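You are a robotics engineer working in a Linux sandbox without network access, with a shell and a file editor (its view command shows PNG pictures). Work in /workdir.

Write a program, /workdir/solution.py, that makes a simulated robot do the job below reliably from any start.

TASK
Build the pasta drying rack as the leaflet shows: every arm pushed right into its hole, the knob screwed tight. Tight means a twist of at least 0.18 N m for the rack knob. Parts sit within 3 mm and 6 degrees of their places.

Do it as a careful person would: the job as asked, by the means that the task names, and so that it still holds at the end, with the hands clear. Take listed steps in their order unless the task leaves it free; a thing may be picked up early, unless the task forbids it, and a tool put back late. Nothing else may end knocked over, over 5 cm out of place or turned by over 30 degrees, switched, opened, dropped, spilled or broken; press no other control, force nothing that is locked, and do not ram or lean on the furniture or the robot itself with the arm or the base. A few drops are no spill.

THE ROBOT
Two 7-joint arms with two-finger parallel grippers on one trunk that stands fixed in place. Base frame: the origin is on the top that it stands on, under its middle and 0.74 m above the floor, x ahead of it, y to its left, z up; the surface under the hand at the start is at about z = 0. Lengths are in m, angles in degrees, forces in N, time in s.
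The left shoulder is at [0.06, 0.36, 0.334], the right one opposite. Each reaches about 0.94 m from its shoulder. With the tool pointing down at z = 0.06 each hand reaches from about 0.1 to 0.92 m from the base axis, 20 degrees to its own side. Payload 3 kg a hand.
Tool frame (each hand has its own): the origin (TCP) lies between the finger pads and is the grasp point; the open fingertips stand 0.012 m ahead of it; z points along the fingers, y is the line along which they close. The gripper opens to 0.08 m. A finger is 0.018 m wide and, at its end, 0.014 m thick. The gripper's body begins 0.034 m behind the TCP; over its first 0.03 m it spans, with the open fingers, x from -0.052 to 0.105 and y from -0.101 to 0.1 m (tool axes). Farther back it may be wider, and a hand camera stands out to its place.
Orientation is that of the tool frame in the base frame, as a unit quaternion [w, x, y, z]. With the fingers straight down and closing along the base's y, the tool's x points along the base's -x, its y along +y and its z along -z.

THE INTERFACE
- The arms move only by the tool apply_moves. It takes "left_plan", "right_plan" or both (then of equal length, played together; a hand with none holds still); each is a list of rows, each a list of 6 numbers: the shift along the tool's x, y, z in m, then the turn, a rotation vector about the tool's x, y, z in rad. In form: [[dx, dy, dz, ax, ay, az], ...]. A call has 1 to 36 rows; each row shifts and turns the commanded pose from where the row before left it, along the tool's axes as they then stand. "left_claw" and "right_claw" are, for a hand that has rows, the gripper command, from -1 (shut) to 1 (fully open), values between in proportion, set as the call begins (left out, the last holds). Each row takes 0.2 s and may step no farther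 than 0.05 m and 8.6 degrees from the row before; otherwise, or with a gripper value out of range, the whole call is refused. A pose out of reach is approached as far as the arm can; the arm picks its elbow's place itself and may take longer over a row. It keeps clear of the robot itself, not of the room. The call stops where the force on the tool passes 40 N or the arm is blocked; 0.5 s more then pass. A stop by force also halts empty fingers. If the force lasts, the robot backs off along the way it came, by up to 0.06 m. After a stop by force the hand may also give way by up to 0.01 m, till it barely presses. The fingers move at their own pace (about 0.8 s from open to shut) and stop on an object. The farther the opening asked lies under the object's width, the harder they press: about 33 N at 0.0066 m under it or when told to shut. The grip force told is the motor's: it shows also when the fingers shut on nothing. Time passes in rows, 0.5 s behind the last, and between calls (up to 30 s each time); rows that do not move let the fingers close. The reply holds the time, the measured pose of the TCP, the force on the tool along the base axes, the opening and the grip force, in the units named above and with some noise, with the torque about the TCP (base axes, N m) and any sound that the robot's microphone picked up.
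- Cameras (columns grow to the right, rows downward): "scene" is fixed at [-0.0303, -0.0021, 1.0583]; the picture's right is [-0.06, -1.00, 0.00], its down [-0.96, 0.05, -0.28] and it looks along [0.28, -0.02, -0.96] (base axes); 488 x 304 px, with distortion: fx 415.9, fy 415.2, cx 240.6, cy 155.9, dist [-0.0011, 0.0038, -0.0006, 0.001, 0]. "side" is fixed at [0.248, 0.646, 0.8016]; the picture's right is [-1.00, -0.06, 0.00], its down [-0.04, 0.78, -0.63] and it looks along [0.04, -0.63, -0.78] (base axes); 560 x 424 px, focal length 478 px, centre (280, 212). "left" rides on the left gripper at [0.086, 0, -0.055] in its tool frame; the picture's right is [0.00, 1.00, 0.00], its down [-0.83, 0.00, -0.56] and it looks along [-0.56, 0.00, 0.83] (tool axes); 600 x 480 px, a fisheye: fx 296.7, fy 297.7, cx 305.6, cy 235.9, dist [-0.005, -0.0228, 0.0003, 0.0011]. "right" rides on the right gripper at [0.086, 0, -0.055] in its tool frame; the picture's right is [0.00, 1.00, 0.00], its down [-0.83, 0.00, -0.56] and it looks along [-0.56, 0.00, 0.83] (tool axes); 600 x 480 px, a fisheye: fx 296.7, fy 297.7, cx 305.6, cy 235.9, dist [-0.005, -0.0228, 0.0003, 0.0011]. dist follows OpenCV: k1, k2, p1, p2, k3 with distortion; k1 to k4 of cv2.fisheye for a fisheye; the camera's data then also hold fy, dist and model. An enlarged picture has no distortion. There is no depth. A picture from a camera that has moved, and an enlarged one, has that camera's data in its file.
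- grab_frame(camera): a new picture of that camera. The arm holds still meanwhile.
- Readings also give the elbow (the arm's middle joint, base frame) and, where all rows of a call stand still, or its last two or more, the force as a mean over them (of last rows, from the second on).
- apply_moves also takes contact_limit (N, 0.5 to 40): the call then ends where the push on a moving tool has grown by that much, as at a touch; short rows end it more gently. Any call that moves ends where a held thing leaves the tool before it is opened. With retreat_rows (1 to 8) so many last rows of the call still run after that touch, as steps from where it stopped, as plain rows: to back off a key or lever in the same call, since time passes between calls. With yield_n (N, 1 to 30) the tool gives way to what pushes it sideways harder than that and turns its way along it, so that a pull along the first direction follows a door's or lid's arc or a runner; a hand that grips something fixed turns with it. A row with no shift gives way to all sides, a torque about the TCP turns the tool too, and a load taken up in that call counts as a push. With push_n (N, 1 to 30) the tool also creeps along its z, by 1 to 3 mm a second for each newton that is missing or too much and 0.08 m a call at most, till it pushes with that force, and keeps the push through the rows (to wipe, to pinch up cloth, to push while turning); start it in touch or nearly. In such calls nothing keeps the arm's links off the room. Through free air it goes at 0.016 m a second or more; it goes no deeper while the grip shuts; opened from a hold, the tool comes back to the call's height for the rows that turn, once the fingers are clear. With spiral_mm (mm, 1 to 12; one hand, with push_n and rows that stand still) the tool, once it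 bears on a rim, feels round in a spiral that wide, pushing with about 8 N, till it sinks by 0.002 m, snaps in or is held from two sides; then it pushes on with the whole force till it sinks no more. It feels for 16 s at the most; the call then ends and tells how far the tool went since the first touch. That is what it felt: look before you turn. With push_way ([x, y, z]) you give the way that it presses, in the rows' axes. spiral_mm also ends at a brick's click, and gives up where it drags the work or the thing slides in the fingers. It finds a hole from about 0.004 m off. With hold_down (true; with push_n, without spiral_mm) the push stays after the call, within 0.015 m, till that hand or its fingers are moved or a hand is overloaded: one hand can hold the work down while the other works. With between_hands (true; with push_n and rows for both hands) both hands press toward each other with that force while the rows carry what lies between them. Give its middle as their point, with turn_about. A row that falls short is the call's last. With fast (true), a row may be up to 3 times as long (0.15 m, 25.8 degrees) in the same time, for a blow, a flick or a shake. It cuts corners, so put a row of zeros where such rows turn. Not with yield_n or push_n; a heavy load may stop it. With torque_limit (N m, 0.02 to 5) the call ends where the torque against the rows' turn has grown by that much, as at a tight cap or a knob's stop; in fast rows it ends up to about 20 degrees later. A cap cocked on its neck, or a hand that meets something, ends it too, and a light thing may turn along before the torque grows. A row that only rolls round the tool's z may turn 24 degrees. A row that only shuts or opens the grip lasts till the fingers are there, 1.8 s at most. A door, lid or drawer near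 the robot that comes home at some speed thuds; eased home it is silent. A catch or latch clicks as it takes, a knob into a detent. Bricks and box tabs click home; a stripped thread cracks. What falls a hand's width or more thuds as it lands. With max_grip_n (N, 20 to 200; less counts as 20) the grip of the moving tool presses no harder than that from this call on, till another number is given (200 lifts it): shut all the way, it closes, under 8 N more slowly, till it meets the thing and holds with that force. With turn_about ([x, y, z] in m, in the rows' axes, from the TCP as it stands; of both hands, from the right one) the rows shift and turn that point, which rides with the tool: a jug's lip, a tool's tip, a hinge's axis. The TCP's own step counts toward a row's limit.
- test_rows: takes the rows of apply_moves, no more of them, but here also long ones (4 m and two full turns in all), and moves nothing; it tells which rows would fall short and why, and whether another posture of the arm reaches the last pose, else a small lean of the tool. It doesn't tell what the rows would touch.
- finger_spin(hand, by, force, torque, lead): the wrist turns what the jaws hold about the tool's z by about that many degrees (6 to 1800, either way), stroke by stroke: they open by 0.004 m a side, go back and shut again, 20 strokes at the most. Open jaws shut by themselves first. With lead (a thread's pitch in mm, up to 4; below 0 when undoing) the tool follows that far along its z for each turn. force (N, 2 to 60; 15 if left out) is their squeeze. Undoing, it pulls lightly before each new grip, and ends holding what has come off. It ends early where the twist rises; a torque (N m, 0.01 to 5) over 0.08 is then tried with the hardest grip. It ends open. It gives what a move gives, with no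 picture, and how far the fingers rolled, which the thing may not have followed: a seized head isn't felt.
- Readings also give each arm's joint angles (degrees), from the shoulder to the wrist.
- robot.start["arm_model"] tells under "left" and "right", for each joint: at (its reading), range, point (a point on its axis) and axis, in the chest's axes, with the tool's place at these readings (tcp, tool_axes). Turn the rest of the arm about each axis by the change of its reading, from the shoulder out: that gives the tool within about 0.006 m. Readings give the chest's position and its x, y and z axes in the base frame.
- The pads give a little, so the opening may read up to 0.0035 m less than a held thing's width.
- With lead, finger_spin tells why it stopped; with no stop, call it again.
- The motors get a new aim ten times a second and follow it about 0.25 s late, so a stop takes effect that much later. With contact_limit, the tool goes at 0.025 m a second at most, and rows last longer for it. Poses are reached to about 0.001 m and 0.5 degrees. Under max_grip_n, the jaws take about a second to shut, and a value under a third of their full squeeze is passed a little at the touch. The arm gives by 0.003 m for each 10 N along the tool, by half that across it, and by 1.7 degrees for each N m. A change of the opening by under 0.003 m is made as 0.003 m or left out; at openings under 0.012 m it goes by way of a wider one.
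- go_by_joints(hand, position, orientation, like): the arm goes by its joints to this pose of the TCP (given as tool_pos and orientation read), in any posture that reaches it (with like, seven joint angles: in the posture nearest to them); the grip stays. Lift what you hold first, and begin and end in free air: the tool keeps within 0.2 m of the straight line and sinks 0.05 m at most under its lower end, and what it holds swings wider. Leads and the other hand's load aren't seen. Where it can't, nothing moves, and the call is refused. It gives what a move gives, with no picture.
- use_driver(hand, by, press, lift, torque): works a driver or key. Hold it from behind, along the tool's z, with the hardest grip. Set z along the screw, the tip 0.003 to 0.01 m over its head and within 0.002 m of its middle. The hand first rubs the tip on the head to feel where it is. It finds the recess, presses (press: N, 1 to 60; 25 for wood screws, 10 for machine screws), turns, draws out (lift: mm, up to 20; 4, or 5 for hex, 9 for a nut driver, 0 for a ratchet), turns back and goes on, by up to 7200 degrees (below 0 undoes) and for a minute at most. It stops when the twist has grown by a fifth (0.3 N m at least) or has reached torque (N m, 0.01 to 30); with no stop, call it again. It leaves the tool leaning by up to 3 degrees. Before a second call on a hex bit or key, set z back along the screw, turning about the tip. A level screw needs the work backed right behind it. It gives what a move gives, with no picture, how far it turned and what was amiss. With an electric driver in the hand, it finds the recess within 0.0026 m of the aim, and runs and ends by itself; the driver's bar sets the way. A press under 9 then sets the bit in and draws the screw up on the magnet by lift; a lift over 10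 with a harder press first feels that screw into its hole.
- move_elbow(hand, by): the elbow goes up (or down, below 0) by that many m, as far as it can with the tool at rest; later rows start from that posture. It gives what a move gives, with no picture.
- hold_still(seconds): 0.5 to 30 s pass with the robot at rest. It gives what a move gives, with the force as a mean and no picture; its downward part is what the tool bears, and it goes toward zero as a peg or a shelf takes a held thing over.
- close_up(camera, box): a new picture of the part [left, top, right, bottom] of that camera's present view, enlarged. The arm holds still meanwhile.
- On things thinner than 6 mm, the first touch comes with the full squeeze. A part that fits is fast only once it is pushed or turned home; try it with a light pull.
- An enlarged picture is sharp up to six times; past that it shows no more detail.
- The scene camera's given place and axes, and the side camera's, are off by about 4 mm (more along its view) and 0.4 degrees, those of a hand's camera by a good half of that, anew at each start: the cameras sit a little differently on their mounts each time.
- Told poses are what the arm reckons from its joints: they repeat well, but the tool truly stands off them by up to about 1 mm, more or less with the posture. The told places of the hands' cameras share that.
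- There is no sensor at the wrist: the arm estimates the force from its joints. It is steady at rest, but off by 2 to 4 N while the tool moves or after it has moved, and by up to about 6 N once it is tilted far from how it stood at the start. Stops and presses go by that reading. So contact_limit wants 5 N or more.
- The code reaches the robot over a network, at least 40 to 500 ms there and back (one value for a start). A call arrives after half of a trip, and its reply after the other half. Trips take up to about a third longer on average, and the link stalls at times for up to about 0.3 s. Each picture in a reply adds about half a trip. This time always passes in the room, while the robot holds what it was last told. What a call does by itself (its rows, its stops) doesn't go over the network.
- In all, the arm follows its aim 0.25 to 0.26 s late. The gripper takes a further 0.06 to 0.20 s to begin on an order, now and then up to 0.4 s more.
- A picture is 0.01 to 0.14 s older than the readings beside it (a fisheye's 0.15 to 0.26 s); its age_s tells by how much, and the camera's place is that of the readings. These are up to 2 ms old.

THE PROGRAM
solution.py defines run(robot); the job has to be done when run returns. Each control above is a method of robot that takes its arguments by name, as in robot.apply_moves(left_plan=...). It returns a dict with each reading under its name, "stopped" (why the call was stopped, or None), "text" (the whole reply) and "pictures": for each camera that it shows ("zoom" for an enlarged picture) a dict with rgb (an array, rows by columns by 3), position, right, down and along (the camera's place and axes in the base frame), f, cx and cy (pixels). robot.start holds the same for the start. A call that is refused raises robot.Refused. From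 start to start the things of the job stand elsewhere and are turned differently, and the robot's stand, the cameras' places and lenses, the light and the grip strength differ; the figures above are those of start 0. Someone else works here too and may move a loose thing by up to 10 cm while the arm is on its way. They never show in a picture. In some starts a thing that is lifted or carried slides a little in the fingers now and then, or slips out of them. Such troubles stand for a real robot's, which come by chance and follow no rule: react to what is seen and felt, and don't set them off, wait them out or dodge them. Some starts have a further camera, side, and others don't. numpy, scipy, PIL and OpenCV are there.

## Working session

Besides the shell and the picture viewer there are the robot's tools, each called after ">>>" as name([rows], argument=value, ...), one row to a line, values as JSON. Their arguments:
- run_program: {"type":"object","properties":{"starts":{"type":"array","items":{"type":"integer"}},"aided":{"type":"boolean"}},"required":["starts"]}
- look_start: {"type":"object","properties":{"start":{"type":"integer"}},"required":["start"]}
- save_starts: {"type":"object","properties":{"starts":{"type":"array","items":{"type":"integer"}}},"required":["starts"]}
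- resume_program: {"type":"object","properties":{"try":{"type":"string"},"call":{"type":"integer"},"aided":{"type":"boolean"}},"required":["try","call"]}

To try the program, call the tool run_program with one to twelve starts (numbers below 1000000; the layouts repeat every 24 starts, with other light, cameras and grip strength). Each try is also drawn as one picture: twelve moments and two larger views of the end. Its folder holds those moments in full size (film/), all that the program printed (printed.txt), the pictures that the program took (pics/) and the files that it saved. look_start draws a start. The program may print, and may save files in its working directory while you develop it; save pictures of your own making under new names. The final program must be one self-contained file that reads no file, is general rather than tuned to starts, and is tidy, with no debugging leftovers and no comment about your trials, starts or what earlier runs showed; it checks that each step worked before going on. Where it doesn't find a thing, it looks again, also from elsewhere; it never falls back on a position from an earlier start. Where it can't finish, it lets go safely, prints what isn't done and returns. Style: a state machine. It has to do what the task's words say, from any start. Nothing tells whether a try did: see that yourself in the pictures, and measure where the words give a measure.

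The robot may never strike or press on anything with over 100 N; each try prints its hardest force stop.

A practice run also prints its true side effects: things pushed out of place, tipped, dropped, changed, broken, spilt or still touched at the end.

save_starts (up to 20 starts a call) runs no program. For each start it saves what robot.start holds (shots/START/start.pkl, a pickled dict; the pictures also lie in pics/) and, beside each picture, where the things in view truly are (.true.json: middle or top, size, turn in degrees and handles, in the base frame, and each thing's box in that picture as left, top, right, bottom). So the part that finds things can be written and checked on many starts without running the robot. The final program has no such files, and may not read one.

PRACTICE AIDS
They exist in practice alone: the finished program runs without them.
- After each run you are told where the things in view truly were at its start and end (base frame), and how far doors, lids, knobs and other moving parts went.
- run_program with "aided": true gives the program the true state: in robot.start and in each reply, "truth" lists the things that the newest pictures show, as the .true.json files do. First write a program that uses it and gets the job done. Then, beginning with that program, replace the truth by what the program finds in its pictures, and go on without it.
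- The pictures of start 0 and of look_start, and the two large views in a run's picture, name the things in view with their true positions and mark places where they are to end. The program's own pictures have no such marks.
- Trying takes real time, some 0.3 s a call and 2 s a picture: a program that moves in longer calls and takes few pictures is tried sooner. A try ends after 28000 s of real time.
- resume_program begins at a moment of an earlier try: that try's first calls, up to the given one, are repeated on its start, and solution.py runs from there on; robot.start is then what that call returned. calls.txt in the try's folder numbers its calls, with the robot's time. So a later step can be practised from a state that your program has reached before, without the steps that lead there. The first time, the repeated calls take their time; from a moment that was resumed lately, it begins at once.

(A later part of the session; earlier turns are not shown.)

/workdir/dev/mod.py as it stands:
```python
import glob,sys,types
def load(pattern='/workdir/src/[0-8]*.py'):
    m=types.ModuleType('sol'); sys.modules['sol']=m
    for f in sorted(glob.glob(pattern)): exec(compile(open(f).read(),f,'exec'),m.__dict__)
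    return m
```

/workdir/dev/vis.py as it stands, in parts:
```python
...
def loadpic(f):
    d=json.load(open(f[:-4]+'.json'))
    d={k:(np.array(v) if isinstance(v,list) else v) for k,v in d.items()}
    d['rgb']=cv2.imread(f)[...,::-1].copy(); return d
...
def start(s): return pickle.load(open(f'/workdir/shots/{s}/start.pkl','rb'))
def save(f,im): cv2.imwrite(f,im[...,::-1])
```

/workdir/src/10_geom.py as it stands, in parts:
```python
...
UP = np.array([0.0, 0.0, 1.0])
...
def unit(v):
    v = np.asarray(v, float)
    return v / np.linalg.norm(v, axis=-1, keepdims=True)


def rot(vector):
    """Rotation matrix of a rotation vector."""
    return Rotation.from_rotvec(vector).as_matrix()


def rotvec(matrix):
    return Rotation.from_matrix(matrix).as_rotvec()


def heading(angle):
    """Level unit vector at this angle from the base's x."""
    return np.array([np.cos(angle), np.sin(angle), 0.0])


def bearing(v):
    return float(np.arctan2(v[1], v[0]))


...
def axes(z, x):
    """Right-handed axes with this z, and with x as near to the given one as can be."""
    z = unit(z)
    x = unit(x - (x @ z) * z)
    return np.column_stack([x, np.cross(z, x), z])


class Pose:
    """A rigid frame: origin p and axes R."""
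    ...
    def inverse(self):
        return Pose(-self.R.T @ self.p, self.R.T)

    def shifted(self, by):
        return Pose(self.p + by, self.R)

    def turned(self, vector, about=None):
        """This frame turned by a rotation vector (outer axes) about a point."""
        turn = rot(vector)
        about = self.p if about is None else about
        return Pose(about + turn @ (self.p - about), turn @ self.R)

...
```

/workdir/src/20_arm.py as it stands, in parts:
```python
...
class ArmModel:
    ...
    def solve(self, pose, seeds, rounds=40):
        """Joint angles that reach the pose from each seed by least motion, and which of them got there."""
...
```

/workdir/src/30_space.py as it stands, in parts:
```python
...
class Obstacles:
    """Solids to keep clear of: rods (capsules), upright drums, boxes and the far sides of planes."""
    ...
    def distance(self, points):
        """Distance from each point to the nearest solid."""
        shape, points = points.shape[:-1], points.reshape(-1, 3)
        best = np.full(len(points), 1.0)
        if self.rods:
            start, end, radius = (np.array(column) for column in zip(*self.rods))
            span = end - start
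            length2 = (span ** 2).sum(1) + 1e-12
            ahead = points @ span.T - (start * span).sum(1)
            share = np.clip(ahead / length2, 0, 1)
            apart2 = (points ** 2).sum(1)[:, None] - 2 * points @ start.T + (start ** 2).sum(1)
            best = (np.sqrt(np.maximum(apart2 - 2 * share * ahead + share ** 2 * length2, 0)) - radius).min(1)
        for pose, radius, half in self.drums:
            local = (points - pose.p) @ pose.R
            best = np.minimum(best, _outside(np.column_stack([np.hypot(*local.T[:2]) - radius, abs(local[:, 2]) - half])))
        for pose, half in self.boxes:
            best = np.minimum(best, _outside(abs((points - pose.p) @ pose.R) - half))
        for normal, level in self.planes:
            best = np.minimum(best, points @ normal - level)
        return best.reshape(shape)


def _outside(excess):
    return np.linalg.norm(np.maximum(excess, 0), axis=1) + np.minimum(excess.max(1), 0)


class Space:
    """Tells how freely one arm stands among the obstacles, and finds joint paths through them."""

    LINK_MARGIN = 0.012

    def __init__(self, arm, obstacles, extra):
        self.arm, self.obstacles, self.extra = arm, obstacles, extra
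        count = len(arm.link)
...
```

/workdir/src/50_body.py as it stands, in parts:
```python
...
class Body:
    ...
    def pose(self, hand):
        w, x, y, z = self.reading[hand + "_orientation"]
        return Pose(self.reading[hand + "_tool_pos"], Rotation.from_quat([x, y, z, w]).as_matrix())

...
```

View /workdir/dev/v.png

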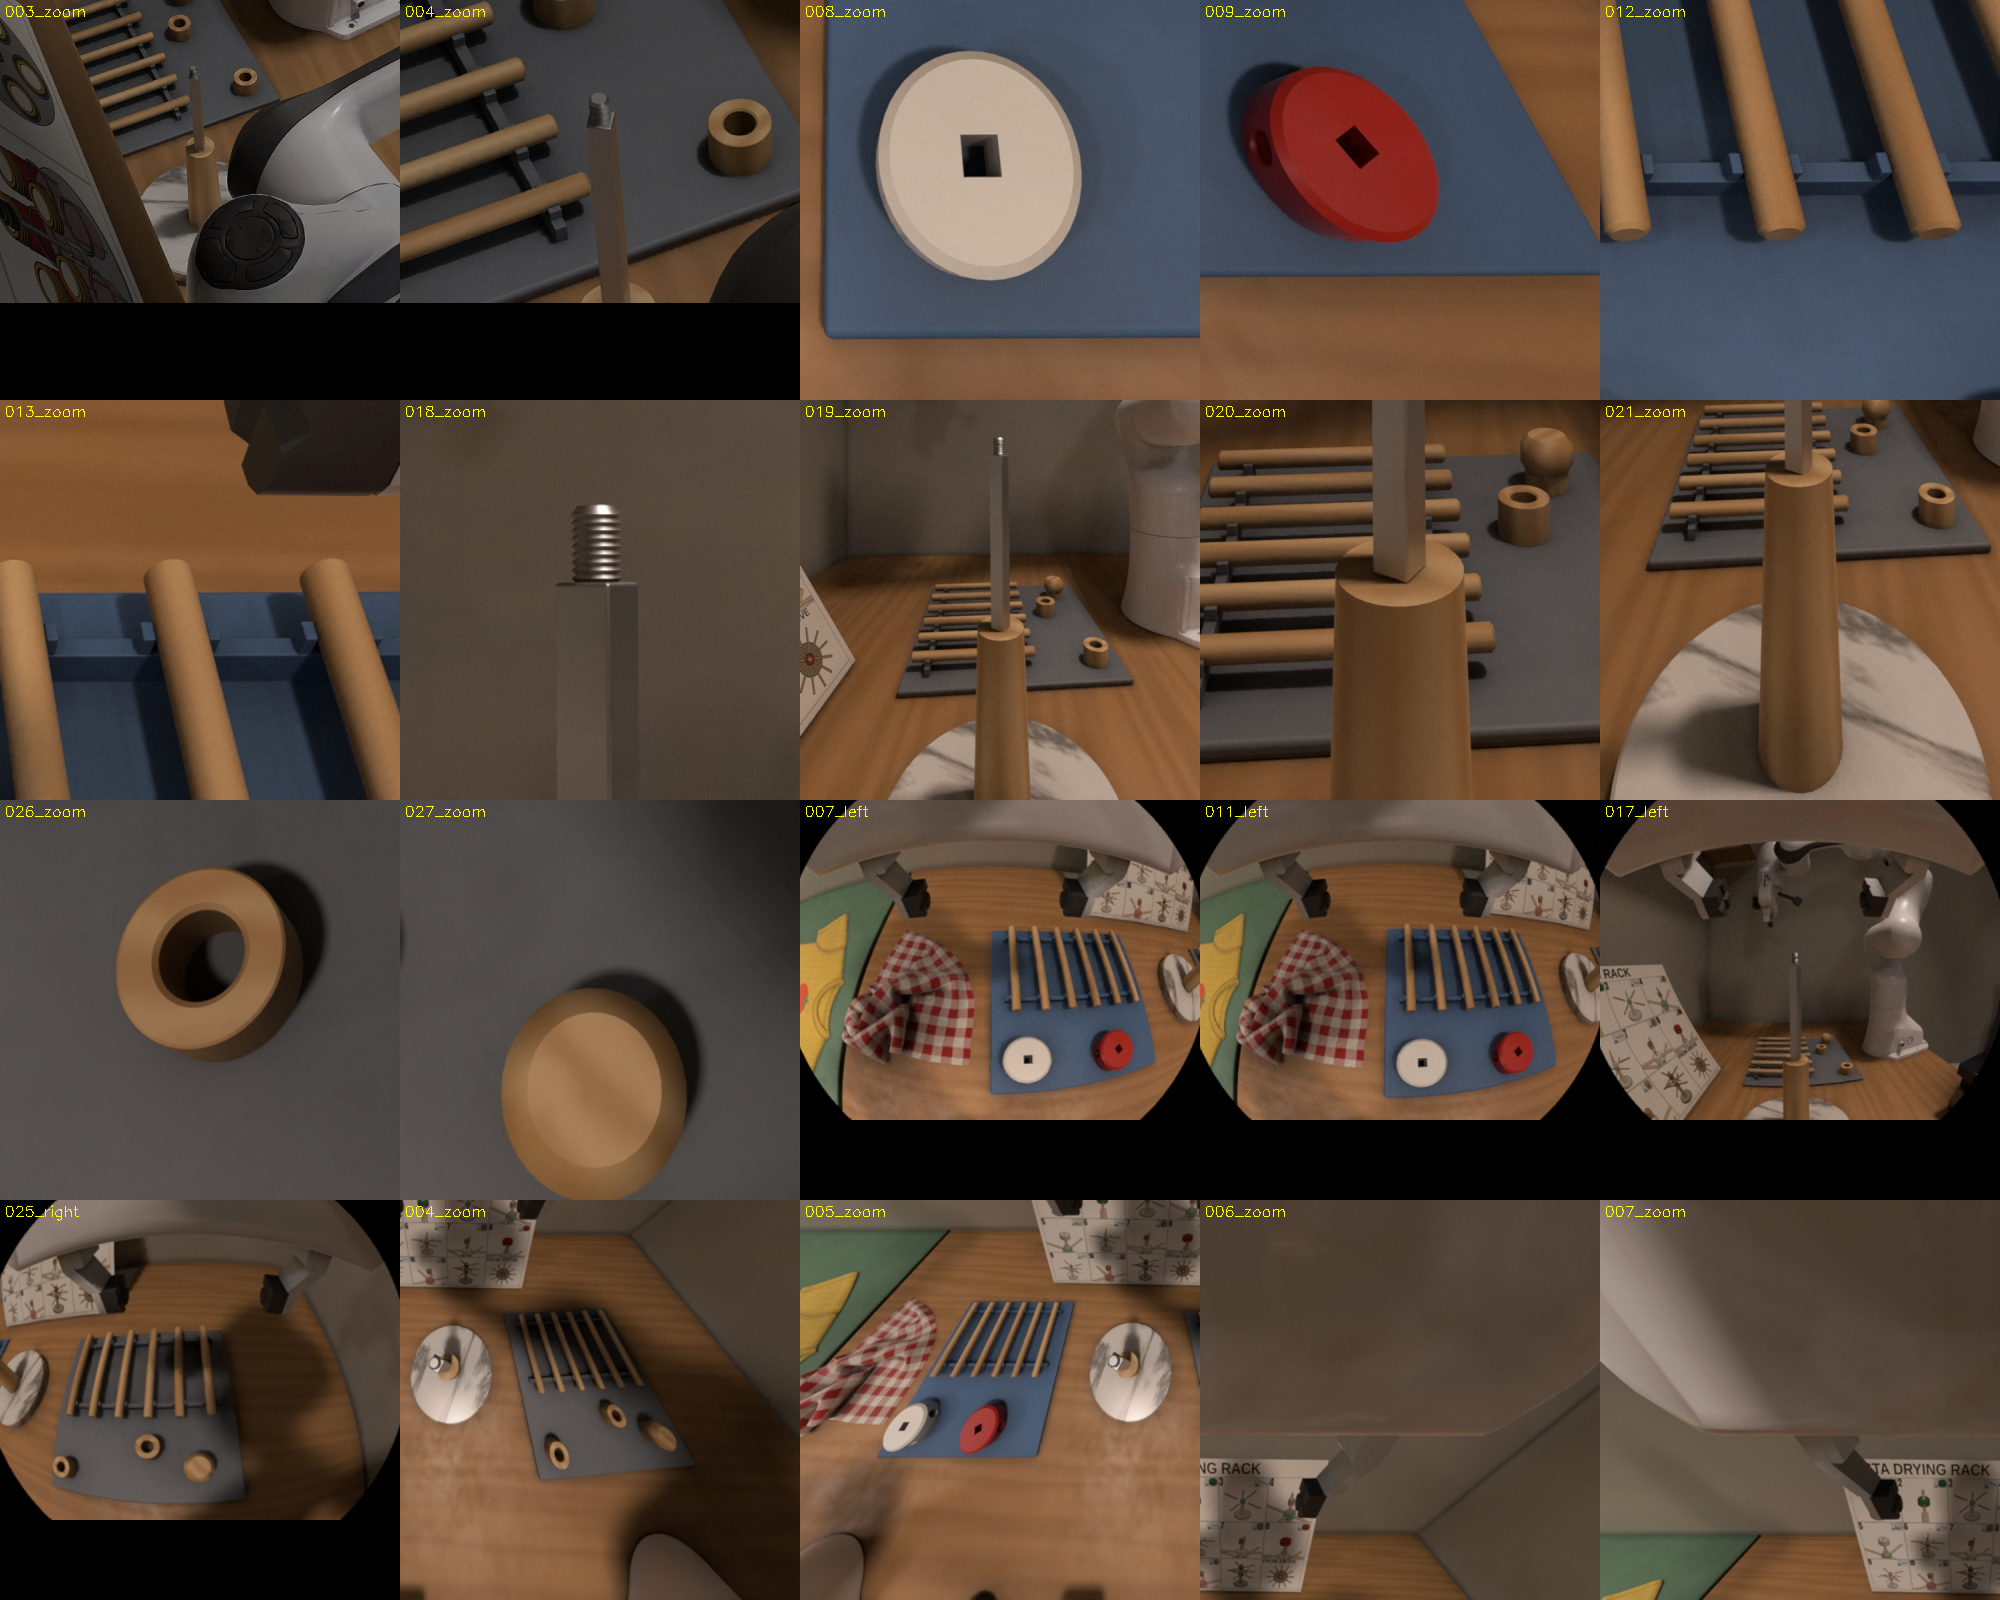

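View /workdir/dev/v2.png

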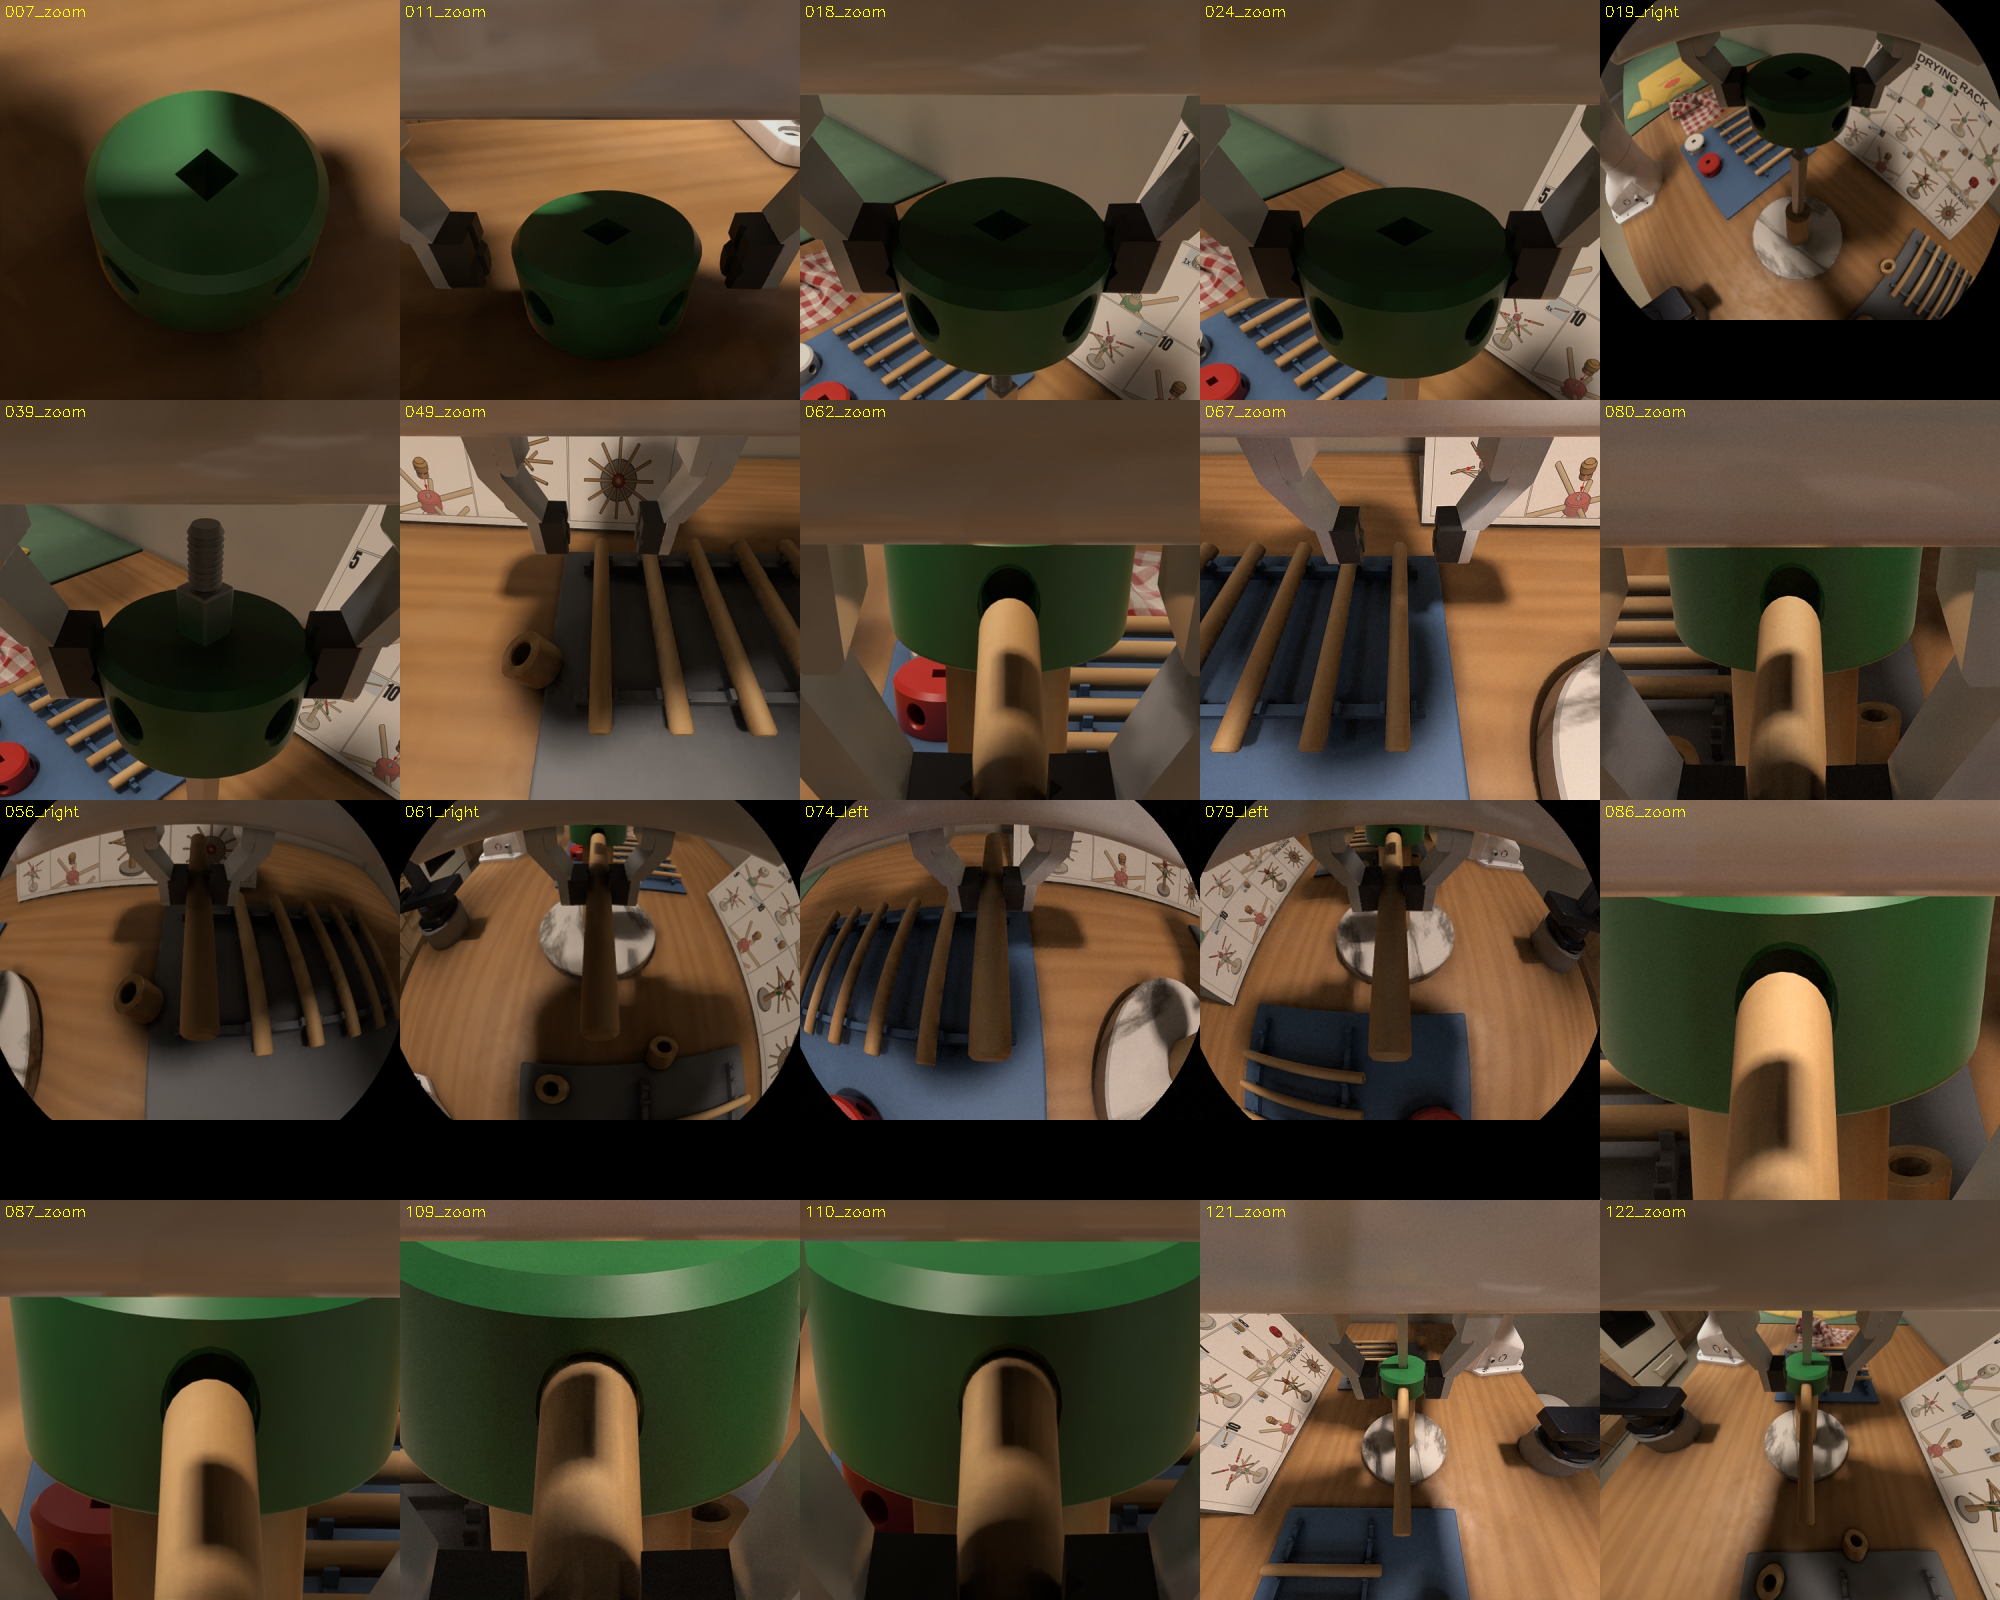

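```bash
cd /workdir && cat runs/005_start5/pics/008_zoom.json; echo; cat runs/005_start5/pics/007_left.json; echo; cat runs/005_start5/calls.txt | cut -c1-200; python3 - <<'P'
import pickle
d=pickle.load(open('shots/0/start.pkl','rb'))
print(d.keys()); print({k:v for k,v in d['pictures']['left'].items() if k!='rgb'}); print({k:v for k,v in d['pictures']['scene'].items() if k!='rgb'}); print(d['arm_model']['left'])
for s in range(24):
    d=pickle.load(open(f'shots/{s}/start.pkl','rb')); print(s,d['left_tool_pos'],d['right_tool_pos'],d['left_orientation'],d['right_orientation'],list(d['pictures']))
P
```

```text
{"position": [0.2263, 0.3695, 0.2637], "right": [0.0007, 1.0, 0.0005], "down": [0.8273, -0.0009, 0.5617], "along": [0.5617, 0.0001, -0.8273], "f": 1105.2, "cx": 531.4, "cy": 960.8, "age_s": 0.234}
{"position": [0.2263, 0.3694, 0.2637], "right": [0.0006, 1.0, 0.0], "down": [0.827, -0.0005, 0.5622], "along": [0.5622, -0.0003, -0.827], "f": 296.7, "cx": 305.6, "cy": 235.9, "fy": 297.7, "dist": [-0.005, -0.0228, 0.0003, 0.0011], "model": "fisheye", "age_s": 0.211}
1 2.6 s apply_moves
2 4.3 s apply_moves
3 4.4 s close_up
4 4.5 s close_up
5 7.3 s apply_moves
6 7.4 s grab_frame
7 7.5 s close_up
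8 7.6 s close_up
9 8.4 s apply_moves
10 8.4 s grab_frame
11 8.5 s close_up
12 8.6 s close_up
13 11.6 s apply_moves
14 14.2 s apply_moves
15 14.2 s grab_frame
16 14.3 s close_up
17 14.4 s close_up
18 14.5 s close_up
19 14.6 s close_up
20 16.4 s apply_moves
21 19.6 s apply_moves
22 19.7 s grab_frame
23 19.8 s close_up
24 19.9 s close_up
dict_keys(['stopped', 'text', 'time', 'left_tool_pos', 'left_orientation', 'left_force', 'left_moment', 'left_width', 'left_gripper_force', 'left_joint angles', 'left_elbow', 'right_tool_pos', 'right_orientation', 'right_force', 'right_moment', 'right_width', 'right_gripper_force', 'right_joint angles', 'right_elbow', 'chest position', 'chest axes', 'pictures', 'arm_model'])
{'position': array([0.4066, 0.3049, 0.4026]), 'right': array([ 7.e-04,  1.e+00, -3.e-04]), 'down': array([ 8.271e-01, -4.000e-04,  5.620e-01]), 'along': array([ 5.620e-01, -6.000e-04, -8.271e-01]), 'f': 296.7, 'cx': 305.6, 'cy': 235.9, 'fy': 297.7, 'dist': array([-0.005 , -0.0228,  0.0003,  0.0011]), 'model': 'fisheye', 'age_s': 0.183}
{'position': array([-0.0303, -0.0021,  1.0583]), 'right': array([-0.057 , -0.9984,  0.    ]), 'down': array([-0.9581,  0.0547, -0.281 ]), 'along': array([ 0.2806, -0.016 , -0.9597]), 'f': 415.9, 'cx': 240.6, 'cy': 155.9, 'fy': 415.2, 'dist': array([-0.0011,  0.0038, -0.0006,  0.001 ,  0.    ]), 'model': 'radial', 'age_s': 0.083}
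{'at': [4.63, -19.98, 2.4, 137.64, 0.94, 62.33, 6.48], 'range': [[-164.0, 164.0], [-99.0, 99.0], [-164.0, 164.0], [6.0, 174.0], [-164.0, 164.0], [-33.0, 179.0], [-209.0, 119.0]], 'point': [[0.06, 0.36, 0.0], [0.06, 0.36, 0.0], [-0.0476, 0.3687, 0.297], [0.0293, 0.359, 0.3252], [0.4051, 0.3152, 0.2199], [0.4051, 0.3152, 0.2199], [0.4926, 0.3053, 0.1129]], 'axis': [[0.0, 0.0, -1.0], [0.0807, 0.9967, 0.0], [0.3406, -0.0276, -0.9398], [0.1198, 0.9927, 0.0143], [-0.88, 0.0995, 0.4645], [0.1122, 0.9937, -0.0003], [0.0002, 0.0003, 1.0]], 'slides': [False, False, False, False, False, False, False], 'tcp': [0.4925, 0.3053, 0.0129], 'tool_axes': [[-1.0, -0.0007, 0.0002], [-0.0007, 1.0, -0.0003], [-0.0002, -0.0003, -1.0]]}
0 [0.4924, 0.3056, 0.3468] [0.549, -0.1097, 0.2674] [0.0, -0.001, 1.0, 0.0] [0.0, 0.0, 1.0, 0.0] ['scene', 'right', 'left', 'side']
1 [0.4199, 0.4116, 0.3537] [0.5266, -0.016, 0.2738] [-0.001, -0.004, 1.0, -0.002] [0.001, 0.0, 1.0, 0.0] ['scene', 'right', 'left', 'side']
2 [0.5594, 0.135, 0.3096] [0.4928, -0.3385, 0.3042] [0.0, 0.0, 1.0, 0.0] [0.0, -0.001, 1.0, 0.0] ['scene', 'right', 'left', 'side']
3 [0.4783, 0.4719, 0.2801] [0.5132, 0.0173, 0.2698] [-0.001, 0.004, 1.0, 0.002] [0.0, -0.001, 1.0, 0.0] ['scene', 'right', 'left', 'side']
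4 [0.5667, 0.161, 0.365] [0.4876, -0.1922, 0.3] [-0.001, 0.0, 1.0, 0.0] [0.0, 0.0, 1.0, 0.0] ['scene', 'right', 'left', 'side']
5 [0.5352, 0.2976, 0.2854] [0.6421, -0.1619, 0.3359] [0.0, -0.001, 1.0, 0.0] [0.0, 0.0, 1.0, 0.0] ['scene', 'right', 'left', 'side']
6 [0.4878, 0.1638, 0.3608] [0.4697, -0.2124, 0.3684] [0.0, 0.0, 1.0, 0.0] [0.0, 0.0, 1.0, 0.0] ['scene', 'right', 'left', 'side']
7 [0.5357, 0.2262, 0.2663] [0.6075, -0.3293, 0.3258] [0.0, 0.0, 1.0, 0.0] [0.0, 0.0, 1.0, 0.0] ['scene', 'right', 'left', 'side']
8 [0.5348, 0.166, 0.3004] [0.5297, -0.241, 0.339] [0.0, -0.001, 1.0, 0.0] [0.0, 0.0, 1.0, 0.0] ['scene', 'right', 'left', 'side']
9 [0.4769, 0.2917, 0.339] [0.618, -0.2097, 0.2991] [0.0, 0.0, 1.0, 0.0] [0.0, 0.0, 1.0, 0.0] ['scene', 'right', 'left', 'side']
10 [0.4934, 0.3843, 0.3665] [0.6363, -0.1776, 0.3028] [0.0, 0.001, 1.0, 0.0] [0.0, 0.0, 1.0, 0.0] ['scene', 'right', 'left', 'side']
11 [0.5973, 0.2763, 0.2643] [0.5547, -0.2493, 0.2924] [0.001, 0.0, 1.0, 0.0] [-0.001, 0.0, 1.0, 0.001] ['scene', 'right', 'left', 'side']
12 [0.4517, 0.2649, 0.3394] [0.6342, -0.1499, 0.3555] [0.0, 0.0, 1.0, 0.0] [0.0, 0.0, 1.0, 0.0] ['scene', 'right', 'left', 'side']
13 [0.6314, 0.2286, 0.3123] [0.5501, -0.2897, 0.3024] [0.0, 0.0, 1.0, 0.0] [0.0, 0.0, 1.0, 0.0] ['scene', 'right', 'left', 'side']
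14 [0.5757, -0.0275, 0.3634] [0.33, -0.4634, 0.3184] [0.0, 0.0, 1.0, 0.0] [0.0, 0.0, 1.0, 0.0] ['scene', 'right', 'left', 'side']
15 [0.6241, 0.1496, 0.2625] [0.5649, -0.3701, 0.3689] [0.0, 0.0, 1.0, 0.0] [0.0, 0.0, 1.0, 0.0] ['scene', 'right', 'left', 'side']
16 [0.538, 0.1491, 0.307] [0.614, -0.2587, 0.345] [0.0, 0.0, 1.0, 0.0] [0.0, -0.001, 1.0, 0.0] ['scene', 'right', 'left', 'side']
17 [0.4307, 0.4564, 0.2766] [0.6013, 0.0401, 0.2831] [0.0, 0.0, 1.0, 0.0] [0.0, -0.001, 1.0, 0.0] ['scene', 'right', 'left', 'side']
18 [0.517, 0.4287, 0.3256] [0.4851, -0.0079, 0.335] [0.0, -0.001, 1.0, 0.0] [0.0, -0.001, 1.0, 0.0] ['scene', 'right', 'left', 'side']
19 [0.4117, 0.3307, 0.3556] [0.6032, -0.1361, 0.3074] [0.0, 0.0, 1.0, 0.0] [0.0, 0.0, 1.0, 0.0] ['scene', 'right', 'left', 'side']
20 [0.6524, 0.2155, 0.3568] [0.565, -0.3739, 0.3687] [0.0, 0.0, 1.0, 0.0] [0.0, 0.0, 1.0, 0.0] ['scene', 'right', 'left', 'side']
21 [0.5137, 0.2256, 0.3431] [0.529, -0.2739, 0.3119] [0.0, 0.0, 1.0, 0.0] [0.0, -0.001, 1.0, 0.0] ['scene', 'right', 'left', 'side']
22 [0.4546, 0.3492, 0.3679] [0.6254, -0.1408, 0.3448] [0.0, 0.0, 1.0, 0.0] [-0.001, 0.0, 1.0, 0.0] ['scene', 'right', 'left', 'side']
23 [0.4789, 0.0767, 0.3657] [0.4576, -0.2576, 0.3437] [0.0, 0.0, 1.0, 0.0] [0.0, 0.001, 1.0, 0.0] ['scene', 'right', 'left', 'side']
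```

```bash
cd /workdir && cat > src/00_head.py <<'E'
"""Builds the pasta drying rack."""

from functools import cached_property

import cv2
import numpy as np
from scipy.optimize import least_squares
from scipy.spatial.transform import Rotation
E
cat > src/40_camera.py <<'E'
# ---------------------------------------------------------------- pictures


def smooth(image, sigma):
    return cv2.GaussianBlur(image, (0, 0), sigma)


def sample(image, pixels):
    """The image's values at these (column, row) places; zero outside it."""
    at = np.asarray(pixels, np.float32)
    return cv2.remap(image, at, None, cv2.INTER_LINEAR, borderMode=cv2.BORDER_CONSTANT)


def doubled(normal):
    """A direction as its doubled angle, in which opposite directions are the same."""
    x, y = normal[..., 0], normal[..., 1]
    return np.stack([x * x - y * y, 2 * x * y], -1)


class Edges:
    """The edges of an image, judged by contrast relative to the brightness so that shade matters little."""

    def __init__(self, rgb, sigma=1.2):
        image = smooth(rgb.astype(np.float32), sigma)
        level = smooth(image, 4 * sigma) + 12
        self.dx = cv2.Sobel(image, -1, 1, 0, scale=sigma / 8) / level
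        self.dy = cv2.Sobel(image, -1, 0, 1, scale=sigma / 8) / level
        self.faint = max(0.012, 3 * float(np.median(np.linalg.norm(self.dx[::4, ::4], axis=2))))
        self.blurred = {}

    @cached_property
    def lines(self):
        """Thin edges, as doubled directions of a length that saturates with the contrast."""
        dx, dy = self.dx, self.dy
        tensor = np.dstack([(dx * dx - dy * dy).sum(2), 2 * (dx * dy).sum(2)])
        power = np.linalg.norm(tensor, axis=2)
        angle = np.arctan2(tensor[..., 1], tensor[..., 0]) / 2
        grid = np.dstack(np.meshgrid(np.arange(power.shape[1]), np.arange(power.shape[0])))
        normal = np.dstack([np.cos(angle), np.sin(angle)])
        crest = (power >= sample(power, grid + normal)) & (power > sample(power, grid - normal))
        beside = np.minimum(sample(power, grid + 3 * normal), sample(power, grid - 3 * normal))
        sharp = np.maximum(power - beside, 0) * crest
        return (tensor / (power[..., None] + 1e-12) * (sharp / (sharp + self.faint ** 2))[..., None]).astype(np.float32)

    def field(self, blur):
        """The thin edges spread by a blur, each with a crest of about one."""
        if blur not in self.blurred:
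            self.blurred[blur] = smooth(self.lines, blur) * np.float32(2.5 * blur)
        return self.blurred[blur]

    def support(self, pixels, normals, blur):
        """For each row of outline points, how well edges of their direction lie under each."""
        return np.clip((sample(self.field(blur), pixels) * doubled(normals)).sum(-1), -0.5, 1)

    def nearest(self, pixels, normals, reach):
        """Offset along each normal to the likeliest edge within reach, and that edge's clearness."""
        steps = np.arange(-reach - 1, reach + 1.25, 0.5)
        at = pixels[:, None] + steps[:, None] * normals[:, None]
        dx, dy = sample(self.dx, at), sample(self.dy, at)
        nx, ny = normals[:, 0, None, None], normals[:, 1, None, None]
        across, along = ((dx * nx + dy * ny) ** 2).sum(2), ((dy * nx - dx * ny) ** 2).sum(2)
        power = np.maximum(across - 3 * along, 0)
        before, peak, after = across[:, :-4], across[:, 2:-2], across[:, 4:]
        crest = (peak >= across[:, 1:-3]) & (peak > across[:, 3:-1])
        clear = crest * (power / (power + self.faint ** 2))[:, 2:-2]
        rows, best = np.arange(len(at)), np.argmax(clear / (1 + (steps[2:-2] / reach) ** 2), axis=1)
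        shift = (after - before) / (2 * np.maximum(2 * peak - before - after, 1e-12))
        return steps[2:-2][best] + np.clip(shift[rows, best], -0.5, 0.5), clear[rows, best]


class Picture:
    """A picture with its camera (x right, y down, z along the view) and the solids that may block the view."""

    def __init__(self, data, correction=None, blockers=None):
        self.rgb = data["rgb"]
        self.told = Pose(data["position"], axes(np.array(data["along"]), np.array(data["right"])))
        self.frame = self.told * correction if correction else self.told
        self.focal = np.array([data["f"], data.get("fy", data["f"])])
        self.centre = np.array([data["cx"], data["cy"]]) - 0.5
        self.fisheye = data["dist"] if data.get("model") == "fisheye" else None
        self.size = np.array(self.rgb.shape[1::-1])
        self.blockers = blockers or Obstacles()

    @cached_property
    def edges(self):
        return Edges(self.rgb, 0.8 if self.fisheye is not None else 1.2)

    def project(self, points, frame=None):
        frame = frame or self.frame
        local = (points - frame.p) @ frame.R
        if self.fisheye is None:
            return self.centre + self.focal * local[..., :2] / np.maximum(local[..., 2:], 1e-4)
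        radius = np.linalg.norm(local[..., :2], axis=-1, keepdims=True) + 1e-12
        angle = np.arctan2(radius, local[..., 2:])
        bent = angle * np.polyval([*self.fisheye[::-1], 1], np.minimum(angle, 1.2) ** 2)
        return self.centre + self.focal * local[..., :2] * bent / radius

    def frames(self, points):
        """Which of the points fall inside the picture."""
        pixels = self.project(points)
        inside = ((pixels > 4) & (pixels < self.size - 5)).all(-1)
        return inside & (unit(points - self.frame.p) @ self.frame.z > 0.53)

    def shows(self, points, others=None):
        """Which of the points are inside the picture and not hidden."""
        seen = self.frames(points)
        solids = self.blockers + others if others else self.blockers
        seen[seen] = ~solids.blocks(points[seen], self.frame.p)
        return seen
E
cat > src/42_shape.py <<'E'
# ---------------------------------------------------------------- shapes


def ring(radius, height, count):
    """Points round the z axis, with their outward directions."""
    angle = (np.arange(count) + 0.5) * 2 * np.pi / count
    outward = np.column_stack([np.cos(angle), np.sin(angle), np.zeros(count)])
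    return radius * outward + height * UP, outward


def crease(points, tangents, face, other_face=None):
    """Points of a sharp edge with its direction and the normals of the faces that meet there."""
    return np.stack(np.broadcast_arrays(points, tangents, face, face if other_face is None else other_face), 1)


def straight(a, b, face, other_face=None, step=0.0015):
    count = int(np.clip(np.linalg.norm(b - a) / step, 3, 24))
    return crease(a + (b - a) * np.linspace(0.08, 0.92, count)[:, None], unit(b - a), face, other_face)


def square(side, height, face):
    corners = [side / 2 ** 0.5 * heading(np.pi / 4 + k * np.pi / 2) + height * UP for k in range(5)]
    return np.vstack([straight(a, b, face) for a, b in zip(corners, corners[1:])])


class Shape:
    """A turned solid: skins are (radius, height) lines from the bottom up, marks are further creases."""

    def __init__(self, skins, marks=(), solid=None, step=0.003):
        self.solid = np.array(solid or skins[0], float)
        self.radius = self.solid[:, 0].max()
        self.bottom, self.top = self.solid[0, 1], self.solid[-1, 1]
        creases, sides = list(marks), []
        for skin in map(np.array, skins):
            spans = np.diff(skin, axis=0)
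            normals = unit(spans[:, ::-1] * (1, -1))
            for (radius, height), a, b in zip(skin[1:], normals, normals[1:]):
                if a @ b < 0.9:
                    points, out = ring(radius, height, int(np.clip(2 * np.pi * radius / step, 20, 72)))
                    creases.append(crease(points, np.cross(UP, out), a[0] * out + a[1] * UP, b[0] * out + b[1] * UP))
            for start, span, normal in zip(skin, spans, normals):
                count = int(np.clip(np.linalg.norm(span) / step * 1.5, 1, 40))
                if normal[0] > 0.1:
                    sides += [(*(start + span * (k + 0.5) / count), *normal) for k in range(count)]
        self.creases, self.sides = np.vstack(creases), np.array(sides)

    def outline(self, eye):
        """The points and directions of the edges that are seen from the eye, all in the shape's frame."""
        points, tangents, faces = self.creases[:, 0], self.creases[:, 1], self.creases[:, 2:]
        facing = (np.einsum("nkj,nj->nk", faces, unit(eye - points)) > 0.08).any(1)
        points, tangents = [points[facing]], [tangents[facing]]
        radius, height, out, up = self.sides.T
        cosine = (out * radius + up * (height - eye[2])) / (out * np.hypot(eye[0], eye[1]) + 1e-12)
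        radius, height, out, up, cosine = np.array([radius, height, out, up, cosine])[:, np.abs(cosine) < 0.98, None]
        for side in (-1, 1):
            angle = bearing(eye) + side * np.arccos(cosine)
            outward = np.hstack([np.cos(angle), np.sin(angle), 0 * angle])
            points.append(radius * outward + height * UP)
            tangents.append(out * UP - up * outward)
        points, tangents = np.vstack(points), np.vstack(tangents)
        ray = points[:, None] + unit(eye - points)[:, None] * np.geomspace(0.002, self.top - self.bottom, 24)[:, None]
        bulk = np.interp(ray[..., 2], self.solid[:, 1], self.solid[:, 0], left=0, right=0)
        free = (np.hypot(ray[..., 0], ray[..., 1]) >= bulk - 0.0004).all(1)
        return points[free], tangents[free]


def side_hole(angle):
    """The rim of a hub's side hole."""
    rim, _ = ring(HOLE_RIM, 0, 24)
    across, height = rim[:, 0], rim[:, 1]
    depth = np.sqrt(HUB_RADIUS ** 2 - across ** 2)
    turn = rot(angle * UP).T
    points = np.column_stack([depth, across, height]) @ turn
    tangents = unit(np.column_stack([across * height / depth, -height, across])) @ turn
    return crease(points, tangents, unit(points * (1, 1, 0)) - 0.3 * UP * np.sign(height)[:, None] * 0)


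def hub_shape(twist=None):
    """A hub with its square hole along the axes and, if their twist is given, its side holes."""
    r, h = HUB_RADIUS, HUB_HEIGHT / 2
    skin = [(0, -h), (r - HUB_BEVEL[0], -h), (r, HUB_BEVEL[1] - h), (r, h - HUB_BEVEL[1]), (r - HUB_BEVEL[0], h), (0, h)]
    marks = [] if twist is None else [square(HUB_SQUARE, h, UP)] + [side_hole(twist + k * np.pi / 2) for k in range(4)]
    return Shape([skin], marks)


def stand_shape(covered=0.0):
    """The stand, less the part of its post below the height that is covered."""
    body = [(0, 0), (BASE_RADIUS, 0), (BASE_RADIUS, BASE_HEIGHT - 0.003), (BASE_RADIUS - 0.003, BASE_HEIGHT),
            (0.019, BASE_HEIGHT), (0.0155, SEAT_HEIGHT), (0.005, SEAT_HEIGHT)]
    stud = [(0.004, POST_TOP), (0.004, STUD_TOP - 0.001), (0.003, STUD_TOP), (0, STUD_TOP)]
    marks = [square(POST_SIDE, POST_TOP, UP)]
    for angle in np.arange(4) * np.pi / 2:
        corner = POST_SIDE / 2 ** 0.5 * heading(angle + np.pi / 4)
        marks.append(straight(corner + max(covered, SEAT_HEIGHT) * UP, corner + POST_TOP * UP,
                              heading(angle), heading(angle + np.pi / 2)))
    return Shape([body, stud], marks, solid=body + [(0.005, POST_TOP)] + stud, step=0.004)


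def spacer_shape():
    r, h = SPACER_RADIUS, SPACER_HEIGHT / 2
    skin = [(0, -h), (r, -h), (r, h), (0, h)]
    bores = [crease(points, np.cross(UP, out), side * UP)
             for side in (-1, 1) for points, out in [ring(SPACER_BORE, side * h, 28)]]
    return Shape([skin], bores, step=0.002)


def dowel_shape():
    r, h = DOWEL_RADIUS, DOWEL_LENGTH / 2
    return Shape([[(0, -h), (r - 0.001, -h), (r, 0.001 - h), (r, h - 0.001), (r - 0.001, h), (0, h)]])
E
cat > src/05_const.py <<'E'
SAFE_HEIGHT = 0.36
HUB_RADIUS, HUB_HEIGHT, HUB_BEVEL, HUB_SQUARE, HOLE_RIM = 0.029, 0.026, (0.003, 0.003), 0.0104, 0.0068
BASE_RADIUS, BASE_HEIGHT, SEAT_HEIGHT, POST_SIDE, POST_TOP, STUD_TOP = 0.085, 0.022, 0.15, 0.01, 0.27, 0.281
SPACER_RADIUS, SPACER_HEIGHT, SPACER_BORE = 0.015, 0.022, 0.0075
DOWEL_RADIUS, DOWEL_LENGTH = 0.006, 0.15
E
cat > src/44_fit.py <<'E'
# ---------------------------------------------------------------- fitting shapes to pictures


class Trace:
    """A shape's outline in one picture, and how it moves with small shifts and turns along the given axes."""

    def __init__(self, picture, shape, pose, along, others):
        points, tangents = shape.outline(pose.inverse()(picture.frame.p))
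        points, tangents = pose(points), tangents @ pose.R.T
        self.total = len(points)
        seen = picture.shows(points, others)
        points, tangents = points[seen], tangents[seen]
        self.picture, self.points, self.pixels = picture, points, picture.project(points)
        slope = np.stack([picture.project(points + step) - self.pixels for step in 1e-5 * np.eye(3)], -1) / 1e-5
        self.normals = unit(np.einsum("nij,nj->ni", slope, tangents)[:, ::-1] * (1, -1) + 1e-12)
        lever = np.stack([np.cross(axis, points - pose.p) for axis in along.T], -1)
        self.motion = np.concatenate([slope @ along, slope @ lever], 2)
        self.across = np.einsum("ni,nik->nk", self.normals, self.motion)


class Fit:
    """Finds the pose of a shape near a guess; spread is the guess's doubt in shift and turn along the axes."""

    def __init__(self, pictures, shape, guess, spread, along=None, others=None):
        self.pictures, self.shape, self.others = pictures, shape, others
        self.guess = self.pose = guess
        self.spread = np.maximum(spread, 1e-6)
        self.along = np.eye(3) if along is None else along
        self.quality = self.seen = 0.0

    def _traces(self):
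        traces = [Trace(picture, self.shape, self.pose, self.along, self.others) for picture in self.pictures]
        return [trace for trace in traces if len(trace.points) >= 8]

    def _offset(self):
        return np.concatenate([(self.pose.p - self.guess.p) @ self.along, rotvec(self.pose.R @ self.guess.R.T) @ self.along])

    def _step(self, step):
        self.pose = self.pose.turned(self.along @ step[3:]).shifted(self.along @ step[:3])

    def search(self, count=1500):
        """A population of poses climbs onto the edges, first blurred and then ever sharper."""
        rng = np.random.default_rng(0)
        for doubt in (1.0, 0.3):
            traces = self._traces()
            if not traces:
                break
            motion = np.vstack([trace.across for trace in traces])
            stiffness = motion.T @ motion / len(motion)
            reach = doubt * np.sqrt(np.trace(stiffness * np.outer(self.spread, self.spread)))
            offset, steps = self._offset(), rng.normal(size=(count, 6)) * self.spread * doubt
            steps[0] = 0
            for blur in [b for b in (8, 8, 5, 5, 3) if b < reach / 3] + [3, 2, 2, 1.3]:
                score = np.hstack([self._support(trace, steps, blur) for trace in traces]).mean(1)
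                score -= 0.004 * (((steps + offset) / self.spread) ** 2).sum(1)
                best = steps[np.argsort(-score)[:count // 12]]
                jitter = np.linalg.cholesky(np.linalg.inv(4 * stiffness / blur ** 2 + np.diag(4 / self.spread ** 2)))
                steps = np.vstack([best, np.repeat(best, 11, 0) + rng.normal(size=(11 * len(best), 6)) @ jitter.T])
            self._step(best[0])
        return self.refine()

    @staticmethod
    def _support(trace, steps, blur):
        some = slice(None, None, len(trace.points) // 120 + 1)
        pixels = trace.pixels[some] + (steps @ trace.motion[some].reshape(-1, 6).T).reshape(len(steps), -1, 2)
        return trace.picture.edges.support(pixels, trace.normals[some], blur)

    def refine(self):
        """Draws the outline onto the nearest edges; quality is the share of it that then lies on one."""
        for reach in (4, 3, 2, 2):
            traces = self._traces()
            if not traces:
                self.quality = self.seen = 0.0
                break
            found = [trace.picture.edges.nearest(trace.pixels, trace.normals, reach) for trace in traces]
            miss, clear = np.hstack(found)
            motion, step = np.vstack([trace.across for trace in traces]), np.zeros(6)
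            for _ in range(4):
                weight = clear / (1 + ((miss - motion @ step) / (0.4 * reach)) ** 2) ** 2 / 2
                matrix = motion.T @ (motion * weight[:, None]) + np.diag(self.spread ** -2.0)
                step = np.linalg.solve(matrix, motion.T @ (weight * miss) - self._offset() / self.spread ** 2)
            self._step(step)
            self.quality = float(np.mean(clear / (1 + ((miss - motion @ step) / 1.5) ** 4)))
            self.seen = max(len(trace.points) / trace.total for trace in traces)
            self.doubt = np.sqrt(np.diag(np.linalg.inv(matrix)))
        return self

    def rate(self, blur=1.3):
        """How well the outline lies on edges just as it stands."""
        traces = self._traces()
        return float(np.hstack([self._support(t, np.zeros((1, 6)), blur) for t in traces]).mean()) if traces else 0.0
E
python3 - <<'P'
s=open('/workdir/src/30_space.py').read()
s=s.replace('''        return best.reshape(shape)

''','''        return best.reshape(shape)

    def blocks(self, points, eye):
        """Which of the points a solid hides from the eye."""
        left = np.linalg.norm(eye - points, axis=1)
        way = (eye - points) / left[:, None]
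        gone, hidden = np.full(len(points), 0.002), np.zeros(len(points), bool)
        while (open_ := ~hidden & (gone < left - 0.012)).any():
            gap = self.distance(points[open_] + way[open_] * gone[open_, None])
            hidden[open_] = gap < 0
            gone[open_] += np.maximum(gap, 0.003)
        return hidden

''',1)
open('/workdir/src/30_space.py','w').write(s)
P
cat > dev/fitvis.py <<'E'
import sys; sys.path.insert(0,'/workdir/dev')
import mod,vis,cv2,numpy as np,time
np.set_printoptions(precision=4,suppress=True,linewidth=200)
m=mod.load()
def pic(f,corr=None,bl=None): return m.Picture(vis.loadpic(f),corr,bl)
def draw(p,shape,pose,others=None,k=1.5,gain=None,im=None,col=None):
    if im is None:
        im=p.rgb.astype(np.float32)
        if gain: im=255*(im/255)**gain
        im=cv2.resize(im.astype(np.uint8),None,fx=k,fy=k,interpolation=cv2.INTER_CUBIC)
    t=m.Trace(p,shape,pose,np.eye(3),others)
    if len(t.points):
      miss,clear=p.edges.nearest(t.pixels,t.normals,2)
      for (u,v),a,c in zip(t.pixels,miss,clear):
        cv2.circle(im,(int(((u+.5)*k-.5)*16),int(((v+.5)*k-.5)*16)),20,col or ((0,255,255) if c>0.4 and abs(a)<1.5 else (255,0,255)),-1,cv2.LINE_AA,4)
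    return im
def sheet(ims,cols,out='/workdir/dev/v.png',size=None,labels=None):
    if size: ims=[cv2.resize(i,None,fx=size/max(i.shape[:2]),fy=size/max(i.shape[:2]),interpolation=cv2.INTER_AREA) for i in ims]
    hh=max(i.shape[0] for i in ims); ww=max(i.shape[1] for i in ims)
    ims=[cv2.copyMakeBorder(np.ascontiguousarray(i),0,hh-i.shape[0],0,ww-i.shape[1],0) for i in ims]
    for i,l in zip(ims,labels or []): cv2.putText(i,str(l),(4,16),0,0.5,(255,255,0),1)
    while len(ims)%cols: ims.append(np.zeros_like(ims[0]))
    vis.save(out,np.vstack([np.hstack(ims[i:i+cols]) for i in range(0,len(ims),cols)]))
def lines(p):
    L=p.edges.lines; a=np.arctan2(L[...,1],L[...,0]); s=np.linalg.norm(L,axis=2)
    return cv2.cvtColor(np.dstack([(a/np.pi*90)%180,0*a+160,s*255]).astype(np.uint8),cv2.COLOR_HSV2RGB)
def ang(pose): return np.degrees(m.rotvec(pose.R))
E
cat > /tmp/t1.py <<'E'
from fitvis import *
R='/workdir/runs/'
d=np.radians
cases=[('005_start5/pics/008_zoom.png',m.hub_shape(d(30)),m.Pose((.248,.33,.021),m.rot(d(-90)*m.UP))),
('005_start5/pics/009_zoom.png',m.hub_shape(d(60)),m.Pose((.245,.203,.021),m.rot(d(28)*m.UP))),
('005_start5/pics/026_zoom.png',m.spacer_shape(),m.Pose((.262,-.35,.019))),
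('005_start5/pics/019_zoom.png',m.stand_shape(),m.Pose((.334,-.051,0),m.rot(d(-120)*m.UP))),
]
ims=[];L=[]
for f,sh,g in cases:
    p=pic(R+f); t=time.time()
    F=m.Fit([p],sh,g,[.005,.005,.005,.05,.05,.05]).search()
    print(f,F.pose.p,ang(F.pose),F.quality,F.seen,F.doubt,p.edges.faint,time.time()-t)
    ims.append(draw(p,sh,F.pose,k=1)); L.append(lines(p))
sheet(ims+L,4,size=500)
E
PYTHONPATH=dev python3 /tmp/t1.py
```

```text
Traceback (most recent call last):
  File "/tmp/t1.py", line 1, in <module>
    from fitvis import *
  File "/workdir/dev/fitvis.py", line 2, in <module>
    import mod,vis,cv2,numpy as np,time
  File "/workdir/dev/vis.py", line 1, in <module>
    import json,cv2,numpy as np,sys,pickle
ModuleNotFoundError: No module named 'cv2'
```

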